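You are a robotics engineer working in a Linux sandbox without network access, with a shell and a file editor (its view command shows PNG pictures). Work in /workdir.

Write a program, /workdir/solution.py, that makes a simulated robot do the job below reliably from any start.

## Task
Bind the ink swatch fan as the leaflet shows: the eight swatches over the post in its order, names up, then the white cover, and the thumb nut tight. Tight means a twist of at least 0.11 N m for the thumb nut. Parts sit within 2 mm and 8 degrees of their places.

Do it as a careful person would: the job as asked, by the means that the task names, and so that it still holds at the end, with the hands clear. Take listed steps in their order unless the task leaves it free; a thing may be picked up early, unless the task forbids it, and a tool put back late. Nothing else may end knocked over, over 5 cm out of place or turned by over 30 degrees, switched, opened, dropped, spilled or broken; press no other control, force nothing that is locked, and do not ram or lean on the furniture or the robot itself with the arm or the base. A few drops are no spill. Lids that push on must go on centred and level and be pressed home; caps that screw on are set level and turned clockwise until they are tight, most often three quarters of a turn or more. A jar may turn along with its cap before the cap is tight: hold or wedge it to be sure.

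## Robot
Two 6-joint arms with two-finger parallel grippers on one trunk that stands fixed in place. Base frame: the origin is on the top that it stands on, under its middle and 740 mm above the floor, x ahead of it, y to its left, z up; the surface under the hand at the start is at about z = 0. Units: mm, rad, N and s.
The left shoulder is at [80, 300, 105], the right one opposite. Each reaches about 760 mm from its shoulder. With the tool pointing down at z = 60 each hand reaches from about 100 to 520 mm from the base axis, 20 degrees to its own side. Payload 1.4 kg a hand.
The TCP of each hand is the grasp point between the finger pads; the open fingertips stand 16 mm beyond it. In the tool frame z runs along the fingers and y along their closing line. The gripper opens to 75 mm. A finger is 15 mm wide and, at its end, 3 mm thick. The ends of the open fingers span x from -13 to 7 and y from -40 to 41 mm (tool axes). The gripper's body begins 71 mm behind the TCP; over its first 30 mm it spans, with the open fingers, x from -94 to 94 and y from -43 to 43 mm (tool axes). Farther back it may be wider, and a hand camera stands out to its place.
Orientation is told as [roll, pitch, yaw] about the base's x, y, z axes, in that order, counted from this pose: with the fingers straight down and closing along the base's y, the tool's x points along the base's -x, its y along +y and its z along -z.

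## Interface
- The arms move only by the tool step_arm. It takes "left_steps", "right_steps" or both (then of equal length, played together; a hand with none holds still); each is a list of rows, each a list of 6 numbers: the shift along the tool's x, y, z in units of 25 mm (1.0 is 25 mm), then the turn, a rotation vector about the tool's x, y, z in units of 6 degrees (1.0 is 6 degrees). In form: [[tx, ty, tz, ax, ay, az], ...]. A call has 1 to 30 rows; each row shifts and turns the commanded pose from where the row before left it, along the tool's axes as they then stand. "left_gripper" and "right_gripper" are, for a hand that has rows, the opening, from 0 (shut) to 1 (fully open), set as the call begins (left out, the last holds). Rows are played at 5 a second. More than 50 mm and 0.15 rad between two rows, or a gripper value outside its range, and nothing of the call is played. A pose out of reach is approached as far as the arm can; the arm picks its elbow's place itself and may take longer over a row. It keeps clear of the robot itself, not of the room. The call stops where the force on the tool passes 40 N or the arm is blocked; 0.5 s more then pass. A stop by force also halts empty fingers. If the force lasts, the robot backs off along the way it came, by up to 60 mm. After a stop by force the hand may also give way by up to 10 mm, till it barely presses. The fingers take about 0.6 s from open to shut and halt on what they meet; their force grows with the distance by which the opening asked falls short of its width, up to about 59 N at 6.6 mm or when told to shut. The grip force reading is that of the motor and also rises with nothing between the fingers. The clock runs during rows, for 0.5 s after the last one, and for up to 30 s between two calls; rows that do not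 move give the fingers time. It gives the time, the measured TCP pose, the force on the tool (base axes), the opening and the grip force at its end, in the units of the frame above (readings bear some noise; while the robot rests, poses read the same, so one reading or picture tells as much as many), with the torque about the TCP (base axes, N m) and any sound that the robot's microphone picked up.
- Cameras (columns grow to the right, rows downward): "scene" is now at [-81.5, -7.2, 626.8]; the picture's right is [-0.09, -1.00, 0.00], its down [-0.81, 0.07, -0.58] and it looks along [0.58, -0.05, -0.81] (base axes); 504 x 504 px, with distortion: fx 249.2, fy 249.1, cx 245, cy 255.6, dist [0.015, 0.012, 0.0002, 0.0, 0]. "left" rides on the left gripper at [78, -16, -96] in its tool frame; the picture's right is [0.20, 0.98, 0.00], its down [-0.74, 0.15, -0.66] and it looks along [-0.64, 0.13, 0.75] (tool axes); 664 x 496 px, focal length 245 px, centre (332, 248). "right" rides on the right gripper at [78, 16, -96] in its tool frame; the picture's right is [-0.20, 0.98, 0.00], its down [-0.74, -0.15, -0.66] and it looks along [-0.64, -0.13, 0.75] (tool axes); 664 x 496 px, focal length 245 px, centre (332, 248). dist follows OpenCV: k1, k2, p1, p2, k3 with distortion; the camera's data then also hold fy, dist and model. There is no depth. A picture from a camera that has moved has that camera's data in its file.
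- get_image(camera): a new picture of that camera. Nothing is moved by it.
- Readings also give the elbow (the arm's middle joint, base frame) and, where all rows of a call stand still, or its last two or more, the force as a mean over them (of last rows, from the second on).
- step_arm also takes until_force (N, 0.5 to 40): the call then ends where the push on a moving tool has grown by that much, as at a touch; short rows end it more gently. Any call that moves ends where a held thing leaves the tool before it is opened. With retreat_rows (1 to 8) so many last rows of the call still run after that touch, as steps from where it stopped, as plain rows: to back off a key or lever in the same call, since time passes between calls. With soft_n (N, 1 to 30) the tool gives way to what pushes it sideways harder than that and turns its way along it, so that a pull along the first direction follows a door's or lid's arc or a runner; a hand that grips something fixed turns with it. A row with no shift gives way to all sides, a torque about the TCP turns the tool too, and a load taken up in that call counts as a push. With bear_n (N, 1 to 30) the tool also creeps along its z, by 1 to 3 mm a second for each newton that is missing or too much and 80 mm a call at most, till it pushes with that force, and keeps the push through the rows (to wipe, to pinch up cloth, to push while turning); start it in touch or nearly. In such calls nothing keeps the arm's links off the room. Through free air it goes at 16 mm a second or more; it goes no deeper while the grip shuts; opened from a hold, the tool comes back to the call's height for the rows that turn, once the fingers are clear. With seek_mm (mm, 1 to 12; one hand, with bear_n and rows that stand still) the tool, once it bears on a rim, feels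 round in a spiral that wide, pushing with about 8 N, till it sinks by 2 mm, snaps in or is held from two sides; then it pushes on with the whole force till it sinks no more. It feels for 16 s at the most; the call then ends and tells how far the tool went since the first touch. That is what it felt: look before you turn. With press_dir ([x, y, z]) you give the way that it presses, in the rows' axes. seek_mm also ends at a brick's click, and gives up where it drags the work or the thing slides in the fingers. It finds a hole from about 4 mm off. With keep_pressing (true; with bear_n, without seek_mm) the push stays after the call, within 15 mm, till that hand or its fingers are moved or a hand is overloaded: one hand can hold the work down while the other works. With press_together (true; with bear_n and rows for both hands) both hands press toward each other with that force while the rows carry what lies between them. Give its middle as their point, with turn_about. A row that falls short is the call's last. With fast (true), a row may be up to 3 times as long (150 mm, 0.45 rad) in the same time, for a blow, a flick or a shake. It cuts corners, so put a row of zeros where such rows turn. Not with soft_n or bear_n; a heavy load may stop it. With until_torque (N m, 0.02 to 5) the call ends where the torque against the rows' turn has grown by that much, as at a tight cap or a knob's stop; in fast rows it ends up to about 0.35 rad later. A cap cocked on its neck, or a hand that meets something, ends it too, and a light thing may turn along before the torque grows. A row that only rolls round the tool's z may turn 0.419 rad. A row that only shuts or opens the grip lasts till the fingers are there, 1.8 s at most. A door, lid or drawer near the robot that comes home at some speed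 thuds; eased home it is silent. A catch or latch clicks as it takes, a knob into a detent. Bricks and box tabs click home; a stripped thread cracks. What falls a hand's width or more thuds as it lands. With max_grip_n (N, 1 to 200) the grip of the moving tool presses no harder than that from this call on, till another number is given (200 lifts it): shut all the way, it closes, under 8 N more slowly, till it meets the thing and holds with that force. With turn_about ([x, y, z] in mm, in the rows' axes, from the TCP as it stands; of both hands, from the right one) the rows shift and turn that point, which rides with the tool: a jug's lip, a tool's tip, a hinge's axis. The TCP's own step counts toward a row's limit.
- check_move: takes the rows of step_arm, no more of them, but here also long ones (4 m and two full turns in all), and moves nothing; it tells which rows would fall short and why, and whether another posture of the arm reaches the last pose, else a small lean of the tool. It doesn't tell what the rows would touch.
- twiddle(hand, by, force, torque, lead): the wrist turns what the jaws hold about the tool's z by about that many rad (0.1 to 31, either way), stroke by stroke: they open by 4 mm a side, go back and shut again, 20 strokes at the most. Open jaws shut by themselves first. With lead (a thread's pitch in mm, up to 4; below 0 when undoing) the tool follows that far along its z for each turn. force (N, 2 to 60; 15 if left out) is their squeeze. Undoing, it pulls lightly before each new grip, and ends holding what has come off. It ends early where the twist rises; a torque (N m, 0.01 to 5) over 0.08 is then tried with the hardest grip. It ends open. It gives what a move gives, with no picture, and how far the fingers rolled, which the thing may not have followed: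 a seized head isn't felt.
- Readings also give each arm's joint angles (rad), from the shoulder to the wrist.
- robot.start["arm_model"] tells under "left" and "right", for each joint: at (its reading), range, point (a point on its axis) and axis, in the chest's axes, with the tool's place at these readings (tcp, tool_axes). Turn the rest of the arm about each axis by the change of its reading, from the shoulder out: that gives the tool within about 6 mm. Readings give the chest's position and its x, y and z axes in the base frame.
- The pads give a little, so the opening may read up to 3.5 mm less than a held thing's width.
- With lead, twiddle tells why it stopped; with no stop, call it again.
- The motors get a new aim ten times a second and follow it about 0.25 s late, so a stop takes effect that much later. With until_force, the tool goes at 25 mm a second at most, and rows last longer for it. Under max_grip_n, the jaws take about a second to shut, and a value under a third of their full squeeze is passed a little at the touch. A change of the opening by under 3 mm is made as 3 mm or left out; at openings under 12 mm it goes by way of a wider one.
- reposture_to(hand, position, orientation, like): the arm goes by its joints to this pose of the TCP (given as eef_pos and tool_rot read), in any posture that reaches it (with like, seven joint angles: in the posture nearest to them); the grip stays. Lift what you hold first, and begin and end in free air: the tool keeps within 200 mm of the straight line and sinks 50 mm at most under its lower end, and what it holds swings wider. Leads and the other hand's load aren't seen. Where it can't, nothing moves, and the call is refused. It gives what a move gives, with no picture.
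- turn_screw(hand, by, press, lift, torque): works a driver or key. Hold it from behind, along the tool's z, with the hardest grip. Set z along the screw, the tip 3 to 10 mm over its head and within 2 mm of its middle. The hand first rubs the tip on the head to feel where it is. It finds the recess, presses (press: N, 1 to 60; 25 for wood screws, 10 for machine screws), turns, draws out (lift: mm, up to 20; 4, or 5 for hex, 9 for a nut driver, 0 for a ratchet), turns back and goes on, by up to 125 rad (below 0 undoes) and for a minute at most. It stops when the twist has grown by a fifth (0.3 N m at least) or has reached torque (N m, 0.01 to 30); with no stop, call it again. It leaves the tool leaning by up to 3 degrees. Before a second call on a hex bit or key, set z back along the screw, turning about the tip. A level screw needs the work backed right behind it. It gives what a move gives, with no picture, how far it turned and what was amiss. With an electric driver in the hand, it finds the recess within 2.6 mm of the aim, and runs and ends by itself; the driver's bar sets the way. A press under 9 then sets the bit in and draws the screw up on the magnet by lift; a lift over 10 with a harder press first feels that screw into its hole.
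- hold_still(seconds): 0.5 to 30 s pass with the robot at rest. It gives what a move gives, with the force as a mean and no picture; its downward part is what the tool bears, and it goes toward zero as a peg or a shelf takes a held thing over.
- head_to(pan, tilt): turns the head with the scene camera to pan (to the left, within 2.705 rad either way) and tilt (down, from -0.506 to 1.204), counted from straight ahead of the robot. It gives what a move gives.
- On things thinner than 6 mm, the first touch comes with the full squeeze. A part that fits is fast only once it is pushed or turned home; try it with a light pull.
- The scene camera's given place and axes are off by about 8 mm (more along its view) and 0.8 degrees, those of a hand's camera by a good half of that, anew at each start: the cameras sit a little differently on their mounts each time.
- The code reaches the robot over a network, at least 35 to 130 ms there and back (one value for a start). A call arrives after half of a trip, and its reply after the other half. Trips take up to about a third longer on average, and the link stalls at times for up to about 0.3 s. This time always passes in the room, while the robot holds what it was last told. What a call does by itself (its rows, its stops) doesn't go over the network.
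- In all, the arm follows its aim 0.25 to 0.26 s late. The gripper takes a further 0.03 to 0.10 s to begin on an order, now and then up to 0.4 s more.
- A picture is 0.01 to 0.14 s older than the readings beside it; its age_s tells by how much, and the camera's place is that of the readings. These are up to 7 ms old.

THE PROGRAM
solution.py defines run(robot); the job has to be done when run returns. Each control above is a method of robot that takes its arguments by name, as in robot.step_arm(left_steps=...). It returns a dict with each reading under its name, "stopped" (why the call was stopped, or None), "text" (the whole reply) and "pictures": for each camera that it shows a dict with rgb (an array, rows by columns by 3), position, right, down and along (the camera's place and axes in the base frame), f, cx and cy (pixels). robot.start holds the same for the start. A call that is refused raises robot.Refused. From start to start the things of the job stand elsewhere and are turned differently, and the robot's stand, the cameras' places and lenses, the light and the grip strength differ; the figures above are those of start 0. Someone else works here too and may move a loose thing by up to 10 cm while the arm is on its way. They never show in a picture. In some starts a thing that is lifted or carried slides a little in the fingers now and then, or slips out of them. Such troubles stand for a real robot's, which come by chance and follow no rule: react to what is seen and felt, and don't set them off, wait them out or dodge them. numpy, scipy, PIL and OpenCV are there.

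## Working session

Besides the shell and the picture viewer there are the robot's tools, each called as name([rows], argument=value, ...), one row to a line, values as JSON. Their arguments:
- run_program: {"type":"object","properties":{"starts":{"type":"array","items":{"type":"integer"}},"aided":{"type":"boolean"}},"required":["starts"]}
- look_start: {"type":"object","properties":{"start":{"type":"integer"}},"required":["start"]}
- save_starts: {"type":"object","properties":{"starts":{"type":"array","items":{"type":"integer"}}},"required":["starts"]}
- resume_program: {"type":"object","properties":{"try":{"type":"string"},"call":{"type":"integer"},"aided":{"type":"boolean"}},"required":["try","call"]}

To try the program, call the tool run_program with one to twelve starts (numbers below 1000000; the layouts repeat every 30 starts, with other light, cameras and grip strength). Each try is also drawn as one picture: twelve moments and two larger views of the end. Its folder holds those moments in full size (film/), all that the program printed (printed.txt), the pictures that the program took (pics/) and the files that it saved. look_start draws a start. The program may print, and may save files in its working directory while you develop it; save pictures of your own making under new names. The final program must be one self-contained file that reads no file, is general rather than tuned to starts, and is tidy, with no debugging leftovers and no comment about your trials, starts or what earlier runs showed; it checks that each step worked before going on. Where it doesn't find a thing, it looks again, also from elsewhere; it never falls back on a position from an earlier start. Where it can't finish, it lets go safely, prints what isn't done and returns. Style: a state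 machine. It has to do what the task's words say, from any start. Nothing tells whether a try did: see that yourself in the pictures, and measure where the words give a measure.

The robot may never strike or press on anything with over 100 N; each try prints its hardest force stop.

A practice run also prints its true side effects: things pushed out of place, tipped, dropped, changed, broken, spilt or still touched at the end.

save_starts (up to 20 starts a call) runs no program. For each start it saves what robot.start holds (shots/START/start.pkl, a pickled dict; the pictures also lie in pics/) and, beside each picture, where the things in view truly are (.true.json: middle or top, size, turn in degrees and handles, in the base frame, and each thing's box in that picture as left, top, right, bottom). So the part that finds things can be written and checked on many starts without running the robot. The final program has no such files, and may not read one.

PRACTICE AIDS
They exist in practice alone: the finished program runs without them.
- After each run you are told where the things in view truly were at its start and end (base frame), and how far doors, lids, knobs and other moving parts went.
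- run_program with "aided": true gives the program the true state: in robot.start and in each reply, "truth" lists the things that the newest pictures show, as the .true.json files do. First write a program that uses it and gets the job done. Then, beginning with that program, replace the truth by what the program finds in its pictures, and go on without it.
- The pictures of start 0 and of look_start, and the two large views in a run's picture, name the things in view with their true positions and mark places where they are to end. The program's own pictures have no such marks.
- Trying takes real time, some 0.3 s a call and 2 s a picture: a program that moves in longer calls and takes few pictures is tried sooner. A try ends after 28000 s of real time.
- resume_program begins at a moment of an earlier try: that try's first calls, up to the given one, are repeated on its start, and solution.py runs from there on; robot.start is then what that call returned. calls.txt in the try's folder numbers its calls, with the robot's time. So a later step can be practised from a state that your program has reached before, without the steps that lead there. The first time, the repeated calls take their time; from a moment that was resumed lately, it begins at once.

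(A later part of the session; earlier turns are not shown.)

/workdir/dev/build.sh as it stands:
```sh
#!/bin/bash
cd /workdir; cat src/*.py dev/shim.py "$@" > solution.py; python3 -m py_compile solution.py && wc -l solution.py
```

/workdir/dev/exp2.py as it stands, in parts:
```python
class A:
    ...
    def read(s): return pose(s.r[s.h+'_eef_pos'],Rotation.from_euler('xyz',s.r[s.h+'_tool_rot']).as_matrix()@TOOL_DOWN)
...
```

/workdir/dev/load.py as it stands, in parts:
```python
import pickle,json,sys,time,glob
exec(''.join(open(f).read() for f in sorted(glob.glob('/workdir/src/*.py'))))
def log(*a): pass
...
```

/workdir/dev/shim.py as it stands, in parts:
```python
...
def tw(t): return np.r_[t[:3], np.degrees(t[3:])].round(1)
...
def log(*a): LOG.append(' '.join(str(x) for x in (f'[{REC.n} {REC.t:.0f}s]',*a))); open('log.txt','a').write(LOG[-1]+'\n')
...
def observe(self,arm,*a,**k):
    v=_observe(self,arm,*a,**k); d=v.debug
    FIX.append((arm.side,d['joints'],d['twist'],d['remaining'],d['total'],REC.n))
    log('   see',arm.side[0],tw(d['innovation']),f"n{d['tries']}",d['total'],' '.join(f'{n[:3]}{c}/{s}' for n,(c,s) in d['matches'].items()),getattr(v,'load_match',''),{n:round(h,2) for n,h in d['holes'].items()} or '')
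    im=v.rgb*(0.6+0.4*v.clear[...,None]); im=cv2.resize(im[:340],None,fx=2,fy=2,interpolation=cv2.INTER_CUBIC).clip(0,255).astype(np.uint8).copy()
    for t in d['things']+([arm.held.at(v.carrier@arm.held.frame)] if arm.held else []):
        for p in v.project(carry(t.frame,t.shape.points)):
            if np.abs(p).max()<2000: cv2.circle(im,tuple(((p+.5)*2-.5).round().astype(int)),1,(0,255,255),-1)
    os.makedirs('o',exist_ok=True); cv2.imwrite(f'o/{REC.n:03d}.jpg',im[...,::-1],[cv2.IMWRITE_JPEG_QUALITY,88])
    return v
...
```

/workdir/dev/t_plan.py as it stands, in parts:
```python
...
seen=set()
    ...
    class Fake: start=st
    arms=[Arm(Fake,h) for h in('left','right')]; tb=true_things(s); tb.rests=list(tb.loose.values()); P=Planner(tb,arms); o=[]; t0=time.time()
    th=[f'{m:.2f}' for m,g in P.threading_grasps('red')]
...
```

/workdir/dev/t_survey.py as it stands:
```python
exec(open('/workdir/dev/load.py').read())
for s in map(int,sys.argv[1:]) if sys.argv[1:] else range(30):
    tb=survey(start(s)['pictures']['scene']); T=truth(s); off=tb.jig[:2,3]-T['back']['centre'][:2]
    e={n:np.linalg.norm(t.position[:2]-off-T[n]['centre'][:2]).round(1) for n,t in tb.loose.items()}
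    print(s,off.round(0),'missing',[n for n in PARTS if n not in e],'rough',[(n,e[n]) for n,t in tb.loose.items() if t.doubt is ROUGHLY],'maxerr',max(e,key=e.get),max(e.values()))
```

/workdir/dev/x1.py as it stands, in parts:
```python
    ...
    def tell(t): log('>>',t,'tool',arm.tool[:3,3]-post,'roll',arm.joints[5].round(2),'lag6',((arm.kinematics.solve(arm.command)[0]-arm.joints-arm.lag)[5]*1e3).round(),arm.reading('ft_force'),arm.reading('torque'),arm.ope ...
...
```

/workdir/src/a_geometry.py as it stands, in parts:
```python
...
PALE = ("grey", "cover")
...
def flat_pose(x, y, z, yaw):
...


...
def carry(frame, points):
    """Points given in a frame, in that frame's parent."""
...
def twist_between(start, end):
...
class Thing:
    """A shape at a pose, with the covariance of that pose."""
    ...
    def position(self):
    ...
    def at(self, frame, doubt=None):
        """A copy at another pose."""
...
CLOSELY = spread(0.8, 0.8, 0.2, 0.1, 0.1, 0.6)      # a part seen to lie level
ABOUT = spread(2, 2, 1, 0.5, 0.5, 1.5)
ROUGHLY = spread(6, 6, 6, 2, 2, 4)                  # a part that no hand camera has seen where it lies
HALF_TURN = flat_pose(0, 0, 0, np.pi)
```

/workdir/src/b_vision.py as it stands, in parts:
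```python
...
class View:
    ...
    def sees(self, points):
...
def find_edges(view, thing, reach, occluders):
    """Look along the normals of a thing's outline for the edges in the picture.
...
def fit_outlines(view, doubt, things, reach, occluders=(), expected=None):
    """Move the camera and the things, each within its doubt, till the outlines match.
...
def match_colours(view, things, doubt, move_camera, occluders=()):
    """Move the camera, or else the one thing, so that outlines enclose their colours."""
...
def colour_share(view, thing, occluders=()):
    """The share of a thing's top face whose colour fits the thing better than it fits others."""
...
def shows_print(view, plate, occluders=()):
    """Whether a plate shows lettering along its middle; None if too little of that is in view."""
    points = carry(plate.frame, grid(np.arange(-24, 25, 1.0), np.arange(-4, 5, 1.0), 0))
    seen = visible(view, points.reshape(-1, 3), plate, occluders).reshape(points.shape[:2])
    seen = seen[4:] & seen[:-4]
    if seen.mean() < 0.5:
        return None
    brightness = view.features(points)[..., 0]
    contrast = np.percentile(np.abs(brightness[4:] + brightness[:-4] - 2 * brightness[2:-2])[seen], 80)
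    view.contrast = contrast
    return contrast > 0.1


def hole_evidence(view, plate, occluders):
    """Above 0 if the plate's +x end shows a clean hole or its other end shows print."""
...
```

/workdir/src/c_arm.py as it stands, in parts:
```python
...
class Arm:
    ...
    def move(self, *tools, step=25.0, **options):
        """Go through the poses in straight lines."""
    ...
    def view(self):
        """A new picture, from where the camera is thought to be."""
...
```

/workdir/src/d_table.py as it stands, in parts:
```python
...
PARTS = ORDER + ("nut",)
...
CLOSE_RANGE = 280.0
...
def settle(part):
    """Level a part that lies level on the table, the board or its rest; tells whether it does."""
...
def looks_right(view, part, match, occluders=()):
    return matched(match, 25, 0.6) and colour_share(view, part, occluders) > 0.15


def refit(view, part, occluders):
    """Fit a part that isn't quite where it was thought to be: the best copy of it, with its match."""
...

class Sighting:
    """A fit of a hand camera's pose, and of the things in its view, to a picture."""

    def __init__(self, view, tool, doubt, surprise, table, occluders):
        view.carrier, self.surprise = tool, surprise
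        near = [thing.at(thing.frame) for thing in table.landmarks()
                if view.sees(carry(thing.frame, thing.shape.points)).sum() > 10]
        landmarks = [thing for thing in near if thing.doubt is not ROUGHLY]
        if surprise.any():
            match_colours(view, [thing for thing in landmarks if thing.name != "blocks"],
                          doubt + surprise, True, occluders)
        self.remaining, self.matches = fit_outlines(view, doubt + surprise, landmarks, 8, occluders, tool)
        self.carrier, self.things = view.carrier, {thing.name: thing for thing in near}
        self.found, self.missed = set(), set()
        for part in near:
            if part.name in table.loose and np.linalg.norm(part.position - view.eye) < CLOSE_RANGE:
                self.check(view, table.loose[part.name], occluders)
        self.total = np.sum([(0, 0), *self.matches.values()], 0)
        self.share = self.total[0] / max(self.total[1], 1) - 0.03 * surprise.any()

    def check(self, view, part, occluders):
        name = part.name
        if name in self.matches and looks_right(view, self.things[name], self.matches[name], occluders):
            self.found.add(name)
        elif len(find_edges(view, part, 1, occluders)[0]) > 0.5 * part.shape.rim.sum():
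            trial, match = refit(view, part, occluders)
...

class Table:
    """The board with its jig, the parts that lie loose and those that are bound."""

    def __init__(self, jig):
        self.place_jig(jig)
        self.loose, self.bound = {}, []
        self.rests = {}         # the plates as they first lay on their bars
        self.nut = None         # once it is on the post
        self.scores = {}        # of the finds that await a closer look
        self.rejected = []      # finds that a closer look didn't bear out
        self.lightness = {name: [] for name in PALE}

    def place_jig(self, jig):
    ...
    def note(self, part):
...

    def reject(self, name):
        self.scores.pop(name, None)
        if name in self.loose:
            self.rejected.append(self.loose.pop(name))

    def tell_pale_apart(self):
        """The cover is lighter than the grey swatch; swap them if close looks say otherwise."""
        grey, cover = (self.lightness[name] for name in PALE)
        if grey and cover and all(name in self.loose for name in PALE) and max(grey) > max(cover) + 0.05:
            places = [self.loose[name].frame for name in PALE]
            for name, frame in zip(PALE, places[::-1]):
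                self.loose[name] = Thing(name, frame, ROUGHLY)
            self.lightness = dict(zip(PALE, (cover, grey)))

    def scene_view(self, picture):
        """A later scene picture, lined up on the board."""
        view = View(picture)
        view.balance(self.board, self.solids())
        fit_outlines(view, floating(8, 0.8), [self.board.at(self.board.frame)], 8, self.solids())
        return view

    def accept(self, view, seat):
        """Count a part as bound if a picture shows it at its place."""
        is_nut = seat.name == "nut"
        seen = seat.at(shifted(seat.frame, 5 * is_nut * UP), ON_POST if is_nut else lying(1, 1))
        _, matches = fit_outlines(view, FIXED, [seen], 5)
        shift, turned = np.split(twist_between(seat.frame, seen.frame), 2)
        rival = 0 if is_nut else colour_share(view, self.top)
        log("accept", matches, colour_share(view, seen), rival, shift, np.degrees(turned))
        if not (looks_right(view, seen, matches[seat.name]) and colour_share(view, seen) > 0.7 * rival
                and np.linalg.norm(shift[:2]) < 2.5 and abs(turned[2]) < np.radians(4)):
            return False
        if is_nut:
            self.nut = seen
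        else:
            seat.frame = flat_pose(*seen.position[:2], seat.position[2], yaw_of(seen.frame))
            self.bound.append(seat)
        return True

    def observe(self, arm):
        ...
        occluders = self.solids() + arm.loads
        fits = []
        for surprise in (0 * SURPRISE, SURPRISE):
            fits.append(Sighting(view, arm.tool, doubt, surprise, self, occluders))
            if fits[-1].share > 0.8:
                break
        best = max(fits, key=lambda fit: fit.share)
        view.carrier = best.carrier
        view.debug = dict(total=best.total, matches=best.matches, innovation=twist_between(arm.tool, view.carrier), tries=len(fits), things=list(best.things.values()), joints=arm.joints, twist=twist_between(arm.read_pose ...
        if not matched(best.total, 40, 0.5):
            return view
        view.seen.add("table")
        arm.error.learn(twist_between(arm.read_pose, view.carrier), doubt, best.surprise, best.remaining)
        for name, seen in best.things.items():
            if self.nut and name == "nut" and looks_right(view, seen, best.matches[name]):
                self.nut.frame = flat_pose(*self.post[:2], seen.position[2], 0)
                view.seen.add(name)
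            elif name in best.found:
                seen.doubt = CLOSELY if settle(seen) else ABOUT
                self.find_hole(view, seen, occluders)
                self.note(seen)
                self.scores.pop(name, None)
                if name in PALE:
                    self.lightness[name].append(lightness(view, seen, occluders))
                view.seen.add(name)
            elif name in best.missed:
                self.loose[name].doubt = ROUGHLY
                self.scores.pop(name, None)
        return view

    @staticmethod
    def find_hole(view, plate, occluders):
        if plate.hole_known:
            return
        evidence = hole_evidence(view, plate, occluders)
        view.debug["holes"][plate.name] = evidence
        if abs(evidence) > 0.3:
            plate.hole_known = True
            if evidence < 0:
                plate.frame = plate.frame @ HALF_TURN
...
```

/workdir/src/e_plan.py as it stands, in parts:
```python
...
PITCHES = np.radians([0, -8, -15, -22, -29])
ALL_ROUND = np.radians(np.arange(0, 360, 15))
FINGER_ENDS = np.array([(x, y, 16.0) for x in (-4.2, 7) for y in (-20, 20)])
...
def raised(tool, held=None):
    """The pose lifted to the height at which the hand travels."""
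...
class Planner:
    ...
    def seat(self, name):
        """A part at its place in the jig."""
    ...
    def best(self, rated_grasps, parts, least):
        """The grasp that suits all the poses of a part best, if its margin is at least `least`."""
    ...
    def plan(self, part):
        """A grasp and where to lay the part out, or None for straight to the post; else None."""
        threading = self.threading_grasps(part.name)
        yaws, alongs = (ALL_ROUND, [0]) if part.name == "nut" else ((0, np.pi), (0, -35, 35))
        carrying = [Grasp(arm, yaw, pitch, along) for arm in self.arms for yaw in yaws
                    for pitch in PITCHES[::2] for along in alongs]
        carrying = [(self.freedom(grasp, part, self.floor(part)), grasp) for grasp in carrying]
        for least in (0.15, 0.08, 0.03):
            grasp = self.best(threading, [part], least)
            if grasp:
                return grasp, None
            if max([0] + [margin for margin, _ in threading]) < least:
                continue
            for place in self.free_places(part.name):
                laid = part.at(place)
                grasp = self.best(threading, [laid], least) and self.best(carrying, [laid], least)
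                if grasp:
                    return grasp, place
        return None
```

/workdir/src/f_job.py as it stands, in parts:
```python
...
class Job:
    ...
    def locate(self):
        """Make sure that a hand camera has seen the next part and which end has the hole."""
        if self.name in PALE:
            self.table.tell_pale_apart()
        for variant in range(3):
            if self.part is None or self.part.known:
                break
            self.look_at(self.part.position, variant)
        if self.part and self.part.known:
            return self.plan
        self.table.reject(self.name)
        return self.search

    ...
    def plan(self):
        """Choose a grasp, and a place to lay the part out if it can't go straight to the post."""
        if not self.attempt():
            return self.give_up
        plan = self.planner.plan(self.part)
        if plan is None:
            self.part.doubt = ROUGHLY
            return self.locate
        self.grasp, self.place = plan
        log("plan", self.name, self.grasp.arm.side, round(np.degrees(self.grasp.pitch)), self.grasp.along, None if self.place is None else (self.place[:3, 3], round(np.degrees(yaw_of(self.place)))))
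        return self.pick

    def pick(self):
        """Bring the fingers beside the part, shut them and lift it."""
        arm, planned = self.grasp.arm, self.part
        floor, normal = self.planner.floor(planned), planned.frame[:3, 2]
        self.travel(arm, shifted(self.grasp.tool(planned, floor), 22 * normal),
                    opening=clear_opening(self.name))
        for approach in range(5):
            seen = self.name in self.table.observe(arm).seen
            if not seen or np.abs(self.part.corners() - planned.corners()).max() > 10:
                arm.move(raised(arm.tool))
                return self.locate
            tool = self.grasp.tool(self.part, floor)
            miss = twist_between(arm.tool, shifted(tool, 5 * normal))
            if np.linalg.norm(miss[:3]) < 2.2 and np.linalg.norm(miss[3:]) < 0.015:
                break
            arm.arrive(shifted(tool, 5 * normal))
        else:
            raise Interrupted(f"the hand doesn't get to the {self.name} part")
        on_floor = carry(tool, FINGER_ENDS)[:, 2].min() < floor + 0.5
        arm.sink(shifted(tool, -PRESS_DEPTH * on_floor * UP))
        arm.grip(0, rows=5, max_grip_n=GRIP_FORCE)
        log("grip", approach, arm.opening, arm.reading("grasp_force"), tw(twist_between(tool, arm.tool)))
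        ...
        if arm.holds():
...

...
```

View /workdir/runs/015_start6/film.png

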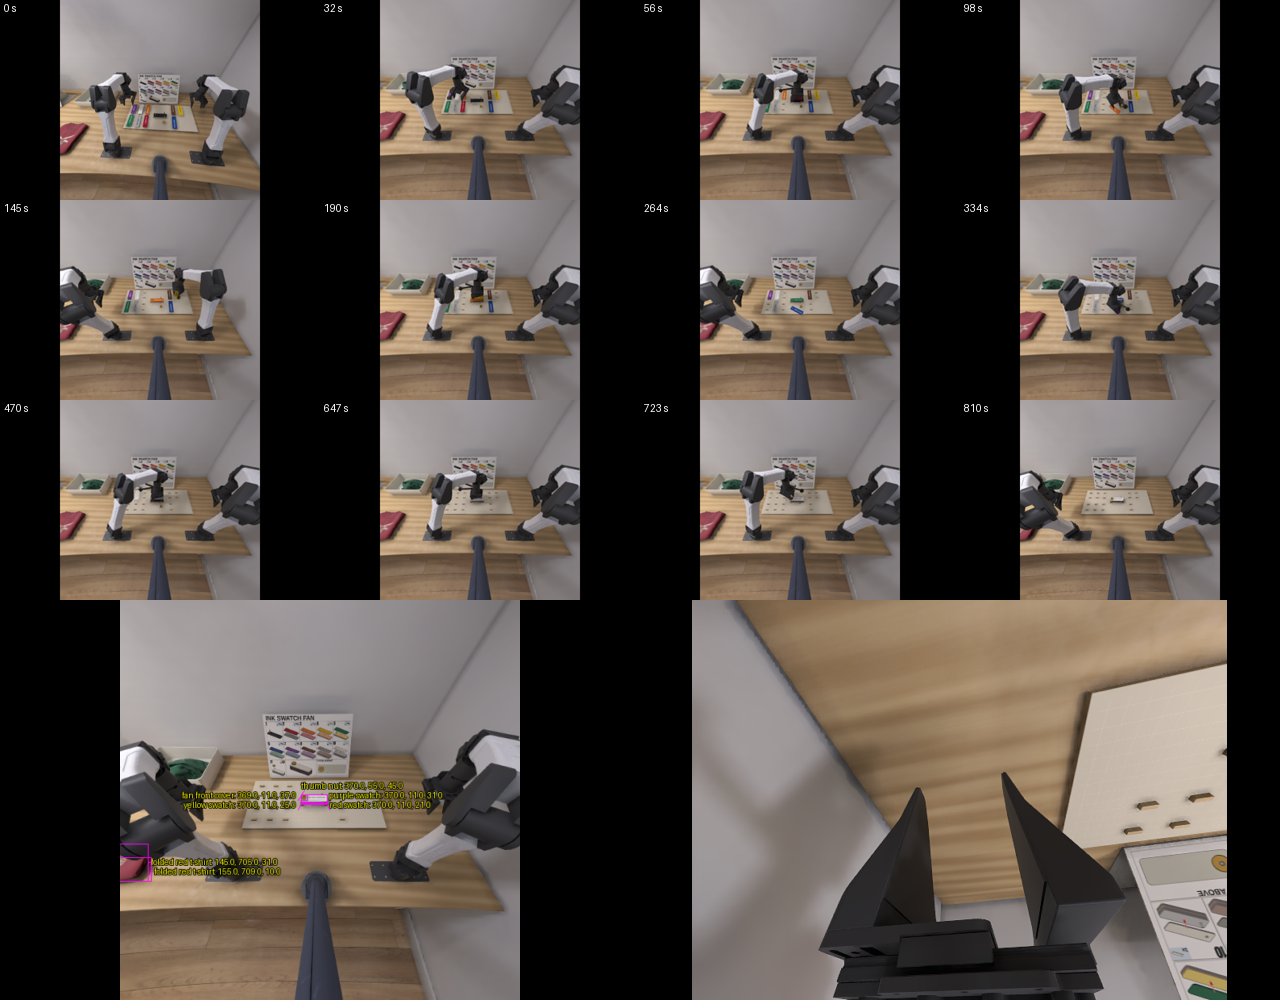

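```bash
cd /workdir; cat > dev/ed.py <<'E'
def sub(p,a,b):
    s=open(p).read(); assert s.count(a)==1,(p,a,s.count(a)); open(p,'w').write(s.replace(a,b))
def span(p,a,b,new):
    s=open(p).read(); i=s.index(a); j=s.index(b,i) if b else len(s); open(p,'w').write(s[:i]+new+s[j:])
A,B,C,D,E,F=['/workdir/src/'+n+'.py' for n in 'a_geometry b_vision c_arm d_table e_plan f_job'.split()]
E
python3 - <<'EOF'
exec(open('dev/ed.py').read())
sub(B,'''    """Whether a plate shows lettering along its middle; None if too little of that is in view."""''','''    """Whether a plate shows lettering along its middle; None if the picture doesn't tell."""''')
sub(B,'''    view.contrast = contrast
    return contrast > 0.1
''','''    return None if 0.15 < contrast < 0.25 else bool(contrast > 0.2)
''')
sub(D,"colour_share(view, part, occluders) > 0.15","colour_share(view, part, occluders) > 0.5")
span(D,'class Sighting','class Table','''class Sighting:
    """A fit of a hand camera's pose, and of the landmarks in its view, to a picture."""

    def __init__(self, view, tool, doubt, surprise, table, occluders):
        view.carrier, self.surprise = tool, surprise
        self.things = [thing.at(thing.frame) for thing in table.landmarks()
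                       if view.sees(carry(thing.frame, thing.shape.points)).sum() > 10]
        landmarks = [thing for thing in self.things if thing.doubt is not ROUGHLY]
        if surprise.any():
            match_colours(view, [thing for thing in landmarks if thing.name != "blocks"],
                          doubt + surprise, True, occluders)
        self.remaining, self.matches = fit_outlines(view, doubt + surprise, landmarks, 8, occluders, tool)
        self.carrier = view.carrier
        self.total = np.sum([(0, 0), *self.matches.values()], 0)
        self.share = self.total[0] / max(self.total[1], 1) - 0.03 * surprise.any()


''')
sub(D,'''        self.lightness = {name: [] for name in PALE}
''','')
span(D,'    def tell_pale_apart','    def scene_view','''    def swap_pale(self):
        """The grey swatch and the cover have been taken for each other."""
        places = [self.loose.pop(name, None) for name in PALE]
        for name, place in zip(PALE[::-1], places):
            if place and name in PARTS[len(self.bound):]:
                self.loose[name] = Thing(name, place.frame, ROUGHLY)
                self.scores[name] = 1.0

''')
sub(D,'''        rival = 0 if is_nut else colour_share(view, self.top)
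        log("accept", matches, colour_share(view, seen), rival, shift, np.degrees(turned))
        if not (looks_right(view, seen, matches[seat.name]) and colour_share(view, seen) > 0.7 * rival
                and np.linalg.norm(shift[:2]) < 2.5 and abs(turned[2]) < np.radians(4)):
            return False
''','''        log("accept", matches, colour_share(view, seen), is_nut or shows_print(view, seen), shift, np.degrees(turned))
        if not (looks_right(view, seen, matches[seat.name]) and np.linalg.norm(shift[:2]) < 2.5
                and abs(turned[2]) < np.radians(4)
                and (is_nut or shows_print(view, seen) == (seat.name != "cover"))):
            return False
''')
span(D,'''        for name, seen in best.things.items():''','''    @staticmethod
    def fit_load''','''        for thing in best.things:
            match = best.matches.get(thing.name, (0, 0))
            if self.nut and thing.name == "nut" and looks_right(view, thing, match):
                self.nut.frame = flat_pose(*self.post[:2], thing.position[2], 0)
                view.seen.add("nut")
            elif thing.name in self.loose and np.linalg.norm(thing.position - view.eye) < CLOSE_RANGE:
                self.update(view, thing, match, occluders)
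        if "mixed up" in view.seen:
            self.swap_pale()
        return view

    def update(self, view, part, match, occluders):
        """Take in what a picture shows at a loose part's place."""
        stored = self.loose[part.name]
        if not looks_right(view, part, match, occluders):
            if len(find_edges(view, stored, 1, occluders)[0]) < 0.5 * stored.shape.rim.sum():
                return
            part, match = refit(view, stored, occluders)
            log("refit", part.name, match, looks_right(view, part, match, occluders), tw(twist_between(stored.frame, part.frame)))
        self.scores.pop(part.name, None)
        if not looks_right(view, part, match, occluders):
            stored.doubt = ROUGHLY
            return
        part.doubt = CLOSELY if settle(part) else ABOUT
        if not part.hole_known:
            self.read_face(view, part, occluders)
        self.note(part)
        view.seen.add(part.name)

    @staticmethod
    def read_face(view, plate, occluders):
        """Make sure that a swatch shows its name and the cover none, and find the hole's end."""
        printed = shows_print(view, plate, occluders)
        evidence = hole_evidence(view, plate, occluders)
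        view.debug["holes"][plate.name] = (printed, round(float(evidence), 2))
        if printed == (plate.name != "cover") and abs(evidence) > 0.3:
            plate.hole_known = True
            if evidence < 0:
                plate.frame = plate.frame @ HALF_TURN
        elif plate.name in PALE and printed == (plate.name == "cover"):
            view.seen.add("mixed up")

''')
sub(D,"things=list(best.things.values())","things=best.things")
sub(F,'''        if self.name in PALE:
            self.table.tell_pale_apart()
''','')
sub(F,'''                arm.move(raised(arm.tool))
                return self.locate
''','''                if not seen:
                    self.table.doubt(self.name)
                arm.move(raised(arm.tool))
                return self.locate
''')
sub(F,'''            self.part.doubt = ROUGHLY
''','''            self.table.doubt(self.name)
''')
sub(D,'''    def reject(self, name):''','''    def doubt(self, name):
        if name in self.loose:
            self.loose[name].doubt = ROUGHLY

    def reject(self, name):''')
sub(D,"            stored.doubt = ROUGHLY\n","            self.doubt(part.name)\n")
sub(E,"for pitch in PITCHES[::2] for along","for pitch in CARRYING_PITCHES for along")
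sub(E,"ALL_ROUND = ","CARRYING_PITCHES = np.radians([0, -15, -29, 15, 29])\nALL_ROUND = ")
sub('dev/shim.py',"{n:round(h,2) for n,h in d['holes'].items()} or ''","d['holes'] or ''")
sub('dev/t_plan.py',"tb.rests=list(tb.loose.values())","tb.rests=dict(tb.loose)")
EOF
cat dev/truefit.py; python3 dev/t_survey.py | cut -c1-150; python3 dev/t_plan.py
```

```text
exec(open('/workdir/dev/load.py').read())
def true_things(s):
    T=truth(s%30); b=T['back']['centre']; tb=Table(flat_pose(b[0],b[1],19,np.pi/2)); tb.board.doubt=FIXED; tb.back.doubt=FIXED
    for n in ORDER: t=T[n]; tb.loose[n]=Thing(n,flat_pose(*t['centre'][:2],19+thickness(n),np.radians(t['yaw']+180)),FIXED,True)
    return tb
def best_fit(view,tb,starts):
    out=[]; c0=view.carrier
    for c in starts:
        view.carrier=c; th=[t.at(t.frame) for t in tb.landmarks()]
        for k in range(2): rem,m=fit_outlines(view,floating(20,6),th,12,tb.solids(),c0)
        out.append((np.sum(list(m.values()),0),view.carrier,rem,th))
    return max(out,key=lambda o:o[0][0]/max(o[0][1],1))
if __name__=='__main__':
  for s in (18,0,15):
    st,L=pickle.load(open(f'runs/004_start{s}/log.pkl','rb'))
    class Fake:
        start=st
        def get_image(self,camera): return self.pic
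    rb=Fake(); arms={h:Arm(rb,h) for h in('left','right')}; tb=true_things(s); k=0; last={}
    for e in L:
        if e[0]=='move': arms[e[1]].take(e[2])
        elif e[1]!='scene':
            k+=1
            if 7<k<33 or k>42: continue
            rb.pic=e[2]; a=arms[e[1]]; v=a.view(); v.balance(tb.board,tb.solids()); S=[]
            for q in range(3):
                v.carrier=nudge(a.read_pose,last.get(e[1],np.zeros(6))*q/2); match_colours(v,tb.solids(),floating(10,3),True,tb.solids()); S.append(v.carrier)
            v.carrier=a.read_pose; tot,c,rem,th=best_fit(v,tb,S); last[e[1]]=twist_between(a.read_pose,c)
            print(s,k-1,e[1][0],a.joints.round(2),tw(last[e[1]]).round(1),tot,tw(np.sqrt(np.diag(rem))).round(2))
            v.carrier=c; cv2.imwrite(f'view/o/{s}_{k-1}.png',overlay(v,th,1))
0 [-4.  5.] missing [] rough [('nut', np.float64(5.4)), ('cover', np.float64(566.3))] maxerr cover 566.3
1 [6. 7.] missing [] rough [('nut', np.float64(3.2))] maxerr brown 3.2
2 [-2. -1.] missing [] rough [('nut', np.float64(1.3))] maxerr purple 1.9
3 [  9. -12.] missing [] rough [('nut', np.float64(1.7))] maxerr grey 2.8
4 [11. -7.] missing [] rough [('nut', np.float64(3.9))] maxerr nut 3.9
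5 [7. 0.] missing [] rough [('green', np.float64(7.3)), ('nut', np.float64(1.0))] maxerr green 7.3
6 [  5. -10.] missing [] rough [('nut', np.float64(1.6))] maxerr purple 4.6
7 [ 7. -2.] missing [] rough [('nut', np.float64(2.4))] maxerr purple 2.8
8 [7. 8.] missing [] rough [('nut', np.float64(10.6))] maxerr nut 10.6
9 [ 7. -6.] missing [] rough [('nut', np.float64(3.6))] maxerr red 3.6
10 [7. 9.] missing [] rough [('nut', np.float64(1.0))] maxerr purple 6.5
11 [ -3. -12.] missing [] rough [('nut', np.float64(1.7))] maxerr purple 3.0
12 [ -3. -11.] missing [] rough [('nut', np.float64(5.6))] maxerr cover 6.1
13 [5. 6.] missing [] rough [('nut', np.float64(2.9))] maxerr red 3.3
14 [15. -1.] missing [] rough [('nut', np.float64(4.5))] maxerr nut 4.5
15 [14.  2.] missing [] rough [('nut', np.float64(9.9))] maxerr nut 9.9
16 [-1.  5.] missing [] rough [('green', np.float64(4.0)), ('nut', np.float64(4.8))] maxerr nut 4.8
17 [ 0. -5.] missing [] rough [('nut', np.float64(8.7))] maxerr nut 8.7
18 [ -0. -11.] missing [] rough [('nut', np.float64(2.3))] maxerr purple 6.1
19 [ 7. -2.] missing [] rough [('nut', np.float64(4.1))] maxerr nut 4.1
20 [ 5. 10.] missing [] rough [('nut', np.float64(1.9))] maxerr brown 2.7
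21 [-10.  -1.] missing [] rough [('nut', np.float64(1.9))] maxerr orange 2.9
22 [ 9. -7.] missing [] rough [('nut', np.float64(2.6))] maxerr blue 3.3
23 [-9.  3.] missing [] rough [('nut', np.float64(1.8))] maxerr brown 3.1
24 [  7. -23.] missing [] rough [('nut', np.float64(3.4))] maxerr blue 4.1
25 [-6.  5.] missing [] rough [('green', np.float64(1.4)), ('nut', np.float64(3.7))] maxerr brown 4.2
26 [ 2. -0.] missing [] rough [('nut', np.float64(1.2))] maxerr purple 5.1
27 [14.  5.] missing [] rough [('nut', np.float64(6.6))] maxerr nut 6.6
28 [-4.  2.] missing [] rough [('nut', np.float64(5.9))] maxerr purple 7.2
29 [ 7. -2.] missing [] rough [('green', np.float64(0.9)), ('nut', np.float64(0.9))] maxerr orange 2.0
(320.0, -90.0) ['0.02', '0.25', '0.35', '0.44', '0.51'] red:l-8/40 ora:r-15/-35→(-80,0,90)-8 yel:r0/0→(-90,0,120)-8 gre:l-8/40 blu:r0/0→(-80,0,90)-8 pur:l0/0→(-90,0,180)-8 bro:r0/0→(-90,0,120)-8 gre:r-15/0→(-80,0,90)-8 cov:l-8/40 3.9
(270.0, -40.0) ['0.26', '0.42', '0.55', '0.62', '0.68'] red:l0/40 ora:r-15/-35→(-80,0,90)0 yel:r0/0→(-90,0,135)0 gre:l0/-35→(-80,0,90)0 blu:r0/0→(-80,0,90)0 pur:l0/0→(-90,0,45)0 bro:r0/0→(-90,0,135)0 gre:r-29/0→(-80,0,90)0 cov:l0/40 4.6
(320.0, 10.0) ['0.29', '0.41', '0.52', '0.61', '0.66'] red:l0/40 ora:l0/0→(-90,0,-135)0 yel:r0/0→(-90,0,135)0 gre:l0/-35→(-80,0,90)0 blu:r0/0→(-80,0,90)0 pur:l0/0→(-90,0,-135)0 bro:l-29/40 gre:l0/35→(-90,0,180)0 cov:l0/40 3.8
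(320.0, 60.0) ['0.34', '0.44', '0.52', '0.60', '0.68'] red:l0/40 ora:l0/0→(-90,0,-135)0 yel:r0/0→(-90,0,135)0 gre:l0/-35→(-80,0,90)0 blu:r0/-35→(-80,0,90)0 pur:l0/0→(-90,0,-135)0 bro:l-22/40 gre:l15/0→(-90,0,180)0 cov:l0/40 3.6
(270.0, 60.0) ['0.38', '0.48', '0.56', '0.64', '0.71'] red:l0/0→(-80,0,90)0 ora:l0/0→(-90,0,180)0 yel:l-29/40 gre:l15/-35→(-90,0,45)0 blu:l0/0→(-80,0,90)0 pur:l0/0→(-90,0,180)0 bro:l-8/40 gre:l15/35→(-90,0,180)0 cov:l0/40 3.6
(370.0, 10.0) ['0.20', '0.34', '0.45', '0.51', '0.56'] red:l-8/40 ora:l0/-35→(-90,0,-135)-8 yel:r0/0→(-90,0,120)-8 gre:l0/40 blu:r0/0→(-80,0,90)-8 pur:l0/0→(-90,0,-135)-8 bro:r0/35→(-90,0,135)-8 gre:l0/0→(-90,0,-135)-8 cov:l-8/40 3.8
(370.0, 60.0) ['0.28', '0.38', '0.46', '0.54', '0.61'] red:l0/40 ora:l0/-35→(-90,0,-135)0 yel:r0/35→(-90,0,135)0 gre:l0/40 blu:r-15/0→(-80,0,90)0 pur:l0/0→(-90,0,-135)0 bro:l-29/40 gre:l0/35→(-80,0,75)0 cov:l0/40 3.4
(270.0, 10.0) ['0.34', '0.46', '0.57', '0.68', '0.75'] red:l0/40 ora:r-29/-35→(-80,0,90)0 yel:r0/0→(-90,0,135)0 gre:l15/-35→(-90,0,45)0 blu:l0/40 pur:l0/0→(-90,0,180)0 bro:l-29/40 gre:l0/35→(-90,0,180)0 cov:l0/40 3.6
(320.0, -40.0) ['0.19', '0.35', '0.47', '0.54', '0.60'] red:l-8/40 ora:r-29/0→(-80,0,90)-8 yel:r0/0→(-90,0,120)-8 gre:l0/0→(-80,0,90)-8 blu:r0/0→(-80,0,90)-8 pur:l0/0→(-90,0,-135)0 bro:r0/0→(-90,0,120)-8 gre:r-29/-35→(-80,0,90)-8 cov:l-8/40 4.0
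(270.0, -90.0) ['0.14', '0.34', '0.44', '0.52', '0.60'] red:l-8/40 ora:r-15/0→(-80,0,90)-8 yel:r15/35→(-90,0,120)-8 gre:l-15/0→(-80,0,90)-8 blu:r0/35→(-80,0,90)-8 pur:r29/-35→(-90,0,105)-8 bro:r15/35→(-90,0,120)-8 gre:r-15/0→(-80,0,90)-8 cov:l-8/40 3.9
(370.0, 110.0) ['0.33', '0.40', '0.46', '0.51', '0.55'] red:l0/40 ora:l0/0→(-80,0,75)0 yel:l-29/40 gre:l0/40 blu:r-15/0→(-80,0,90)0 pur:l0/0→(-80,0,75)0 bro:l-15/40 gre:l0/35→(-80,0,75)0 cov:l0/40 2.6
(370.0, -40.0) ['0.07', '0.25', '0.35', '0.43', '0.49'] red:l-8/40 ora:r-29/-35→(-80,0,90)-8 yel:r0/0→(-90,0,120)-8 gre:l-8/40 blu:r0/0→(-80,0,90)-8 pur:l0/-35→(-90,0,-135)-8 bro:r0/0→(-90,0,120)-8 gre:r15/-35→(-90,0,105)-8 cov:l-8/40 3.5
```

```bash
cd /workdir; dev/build.sh
```

```text
1763 solution.py
```

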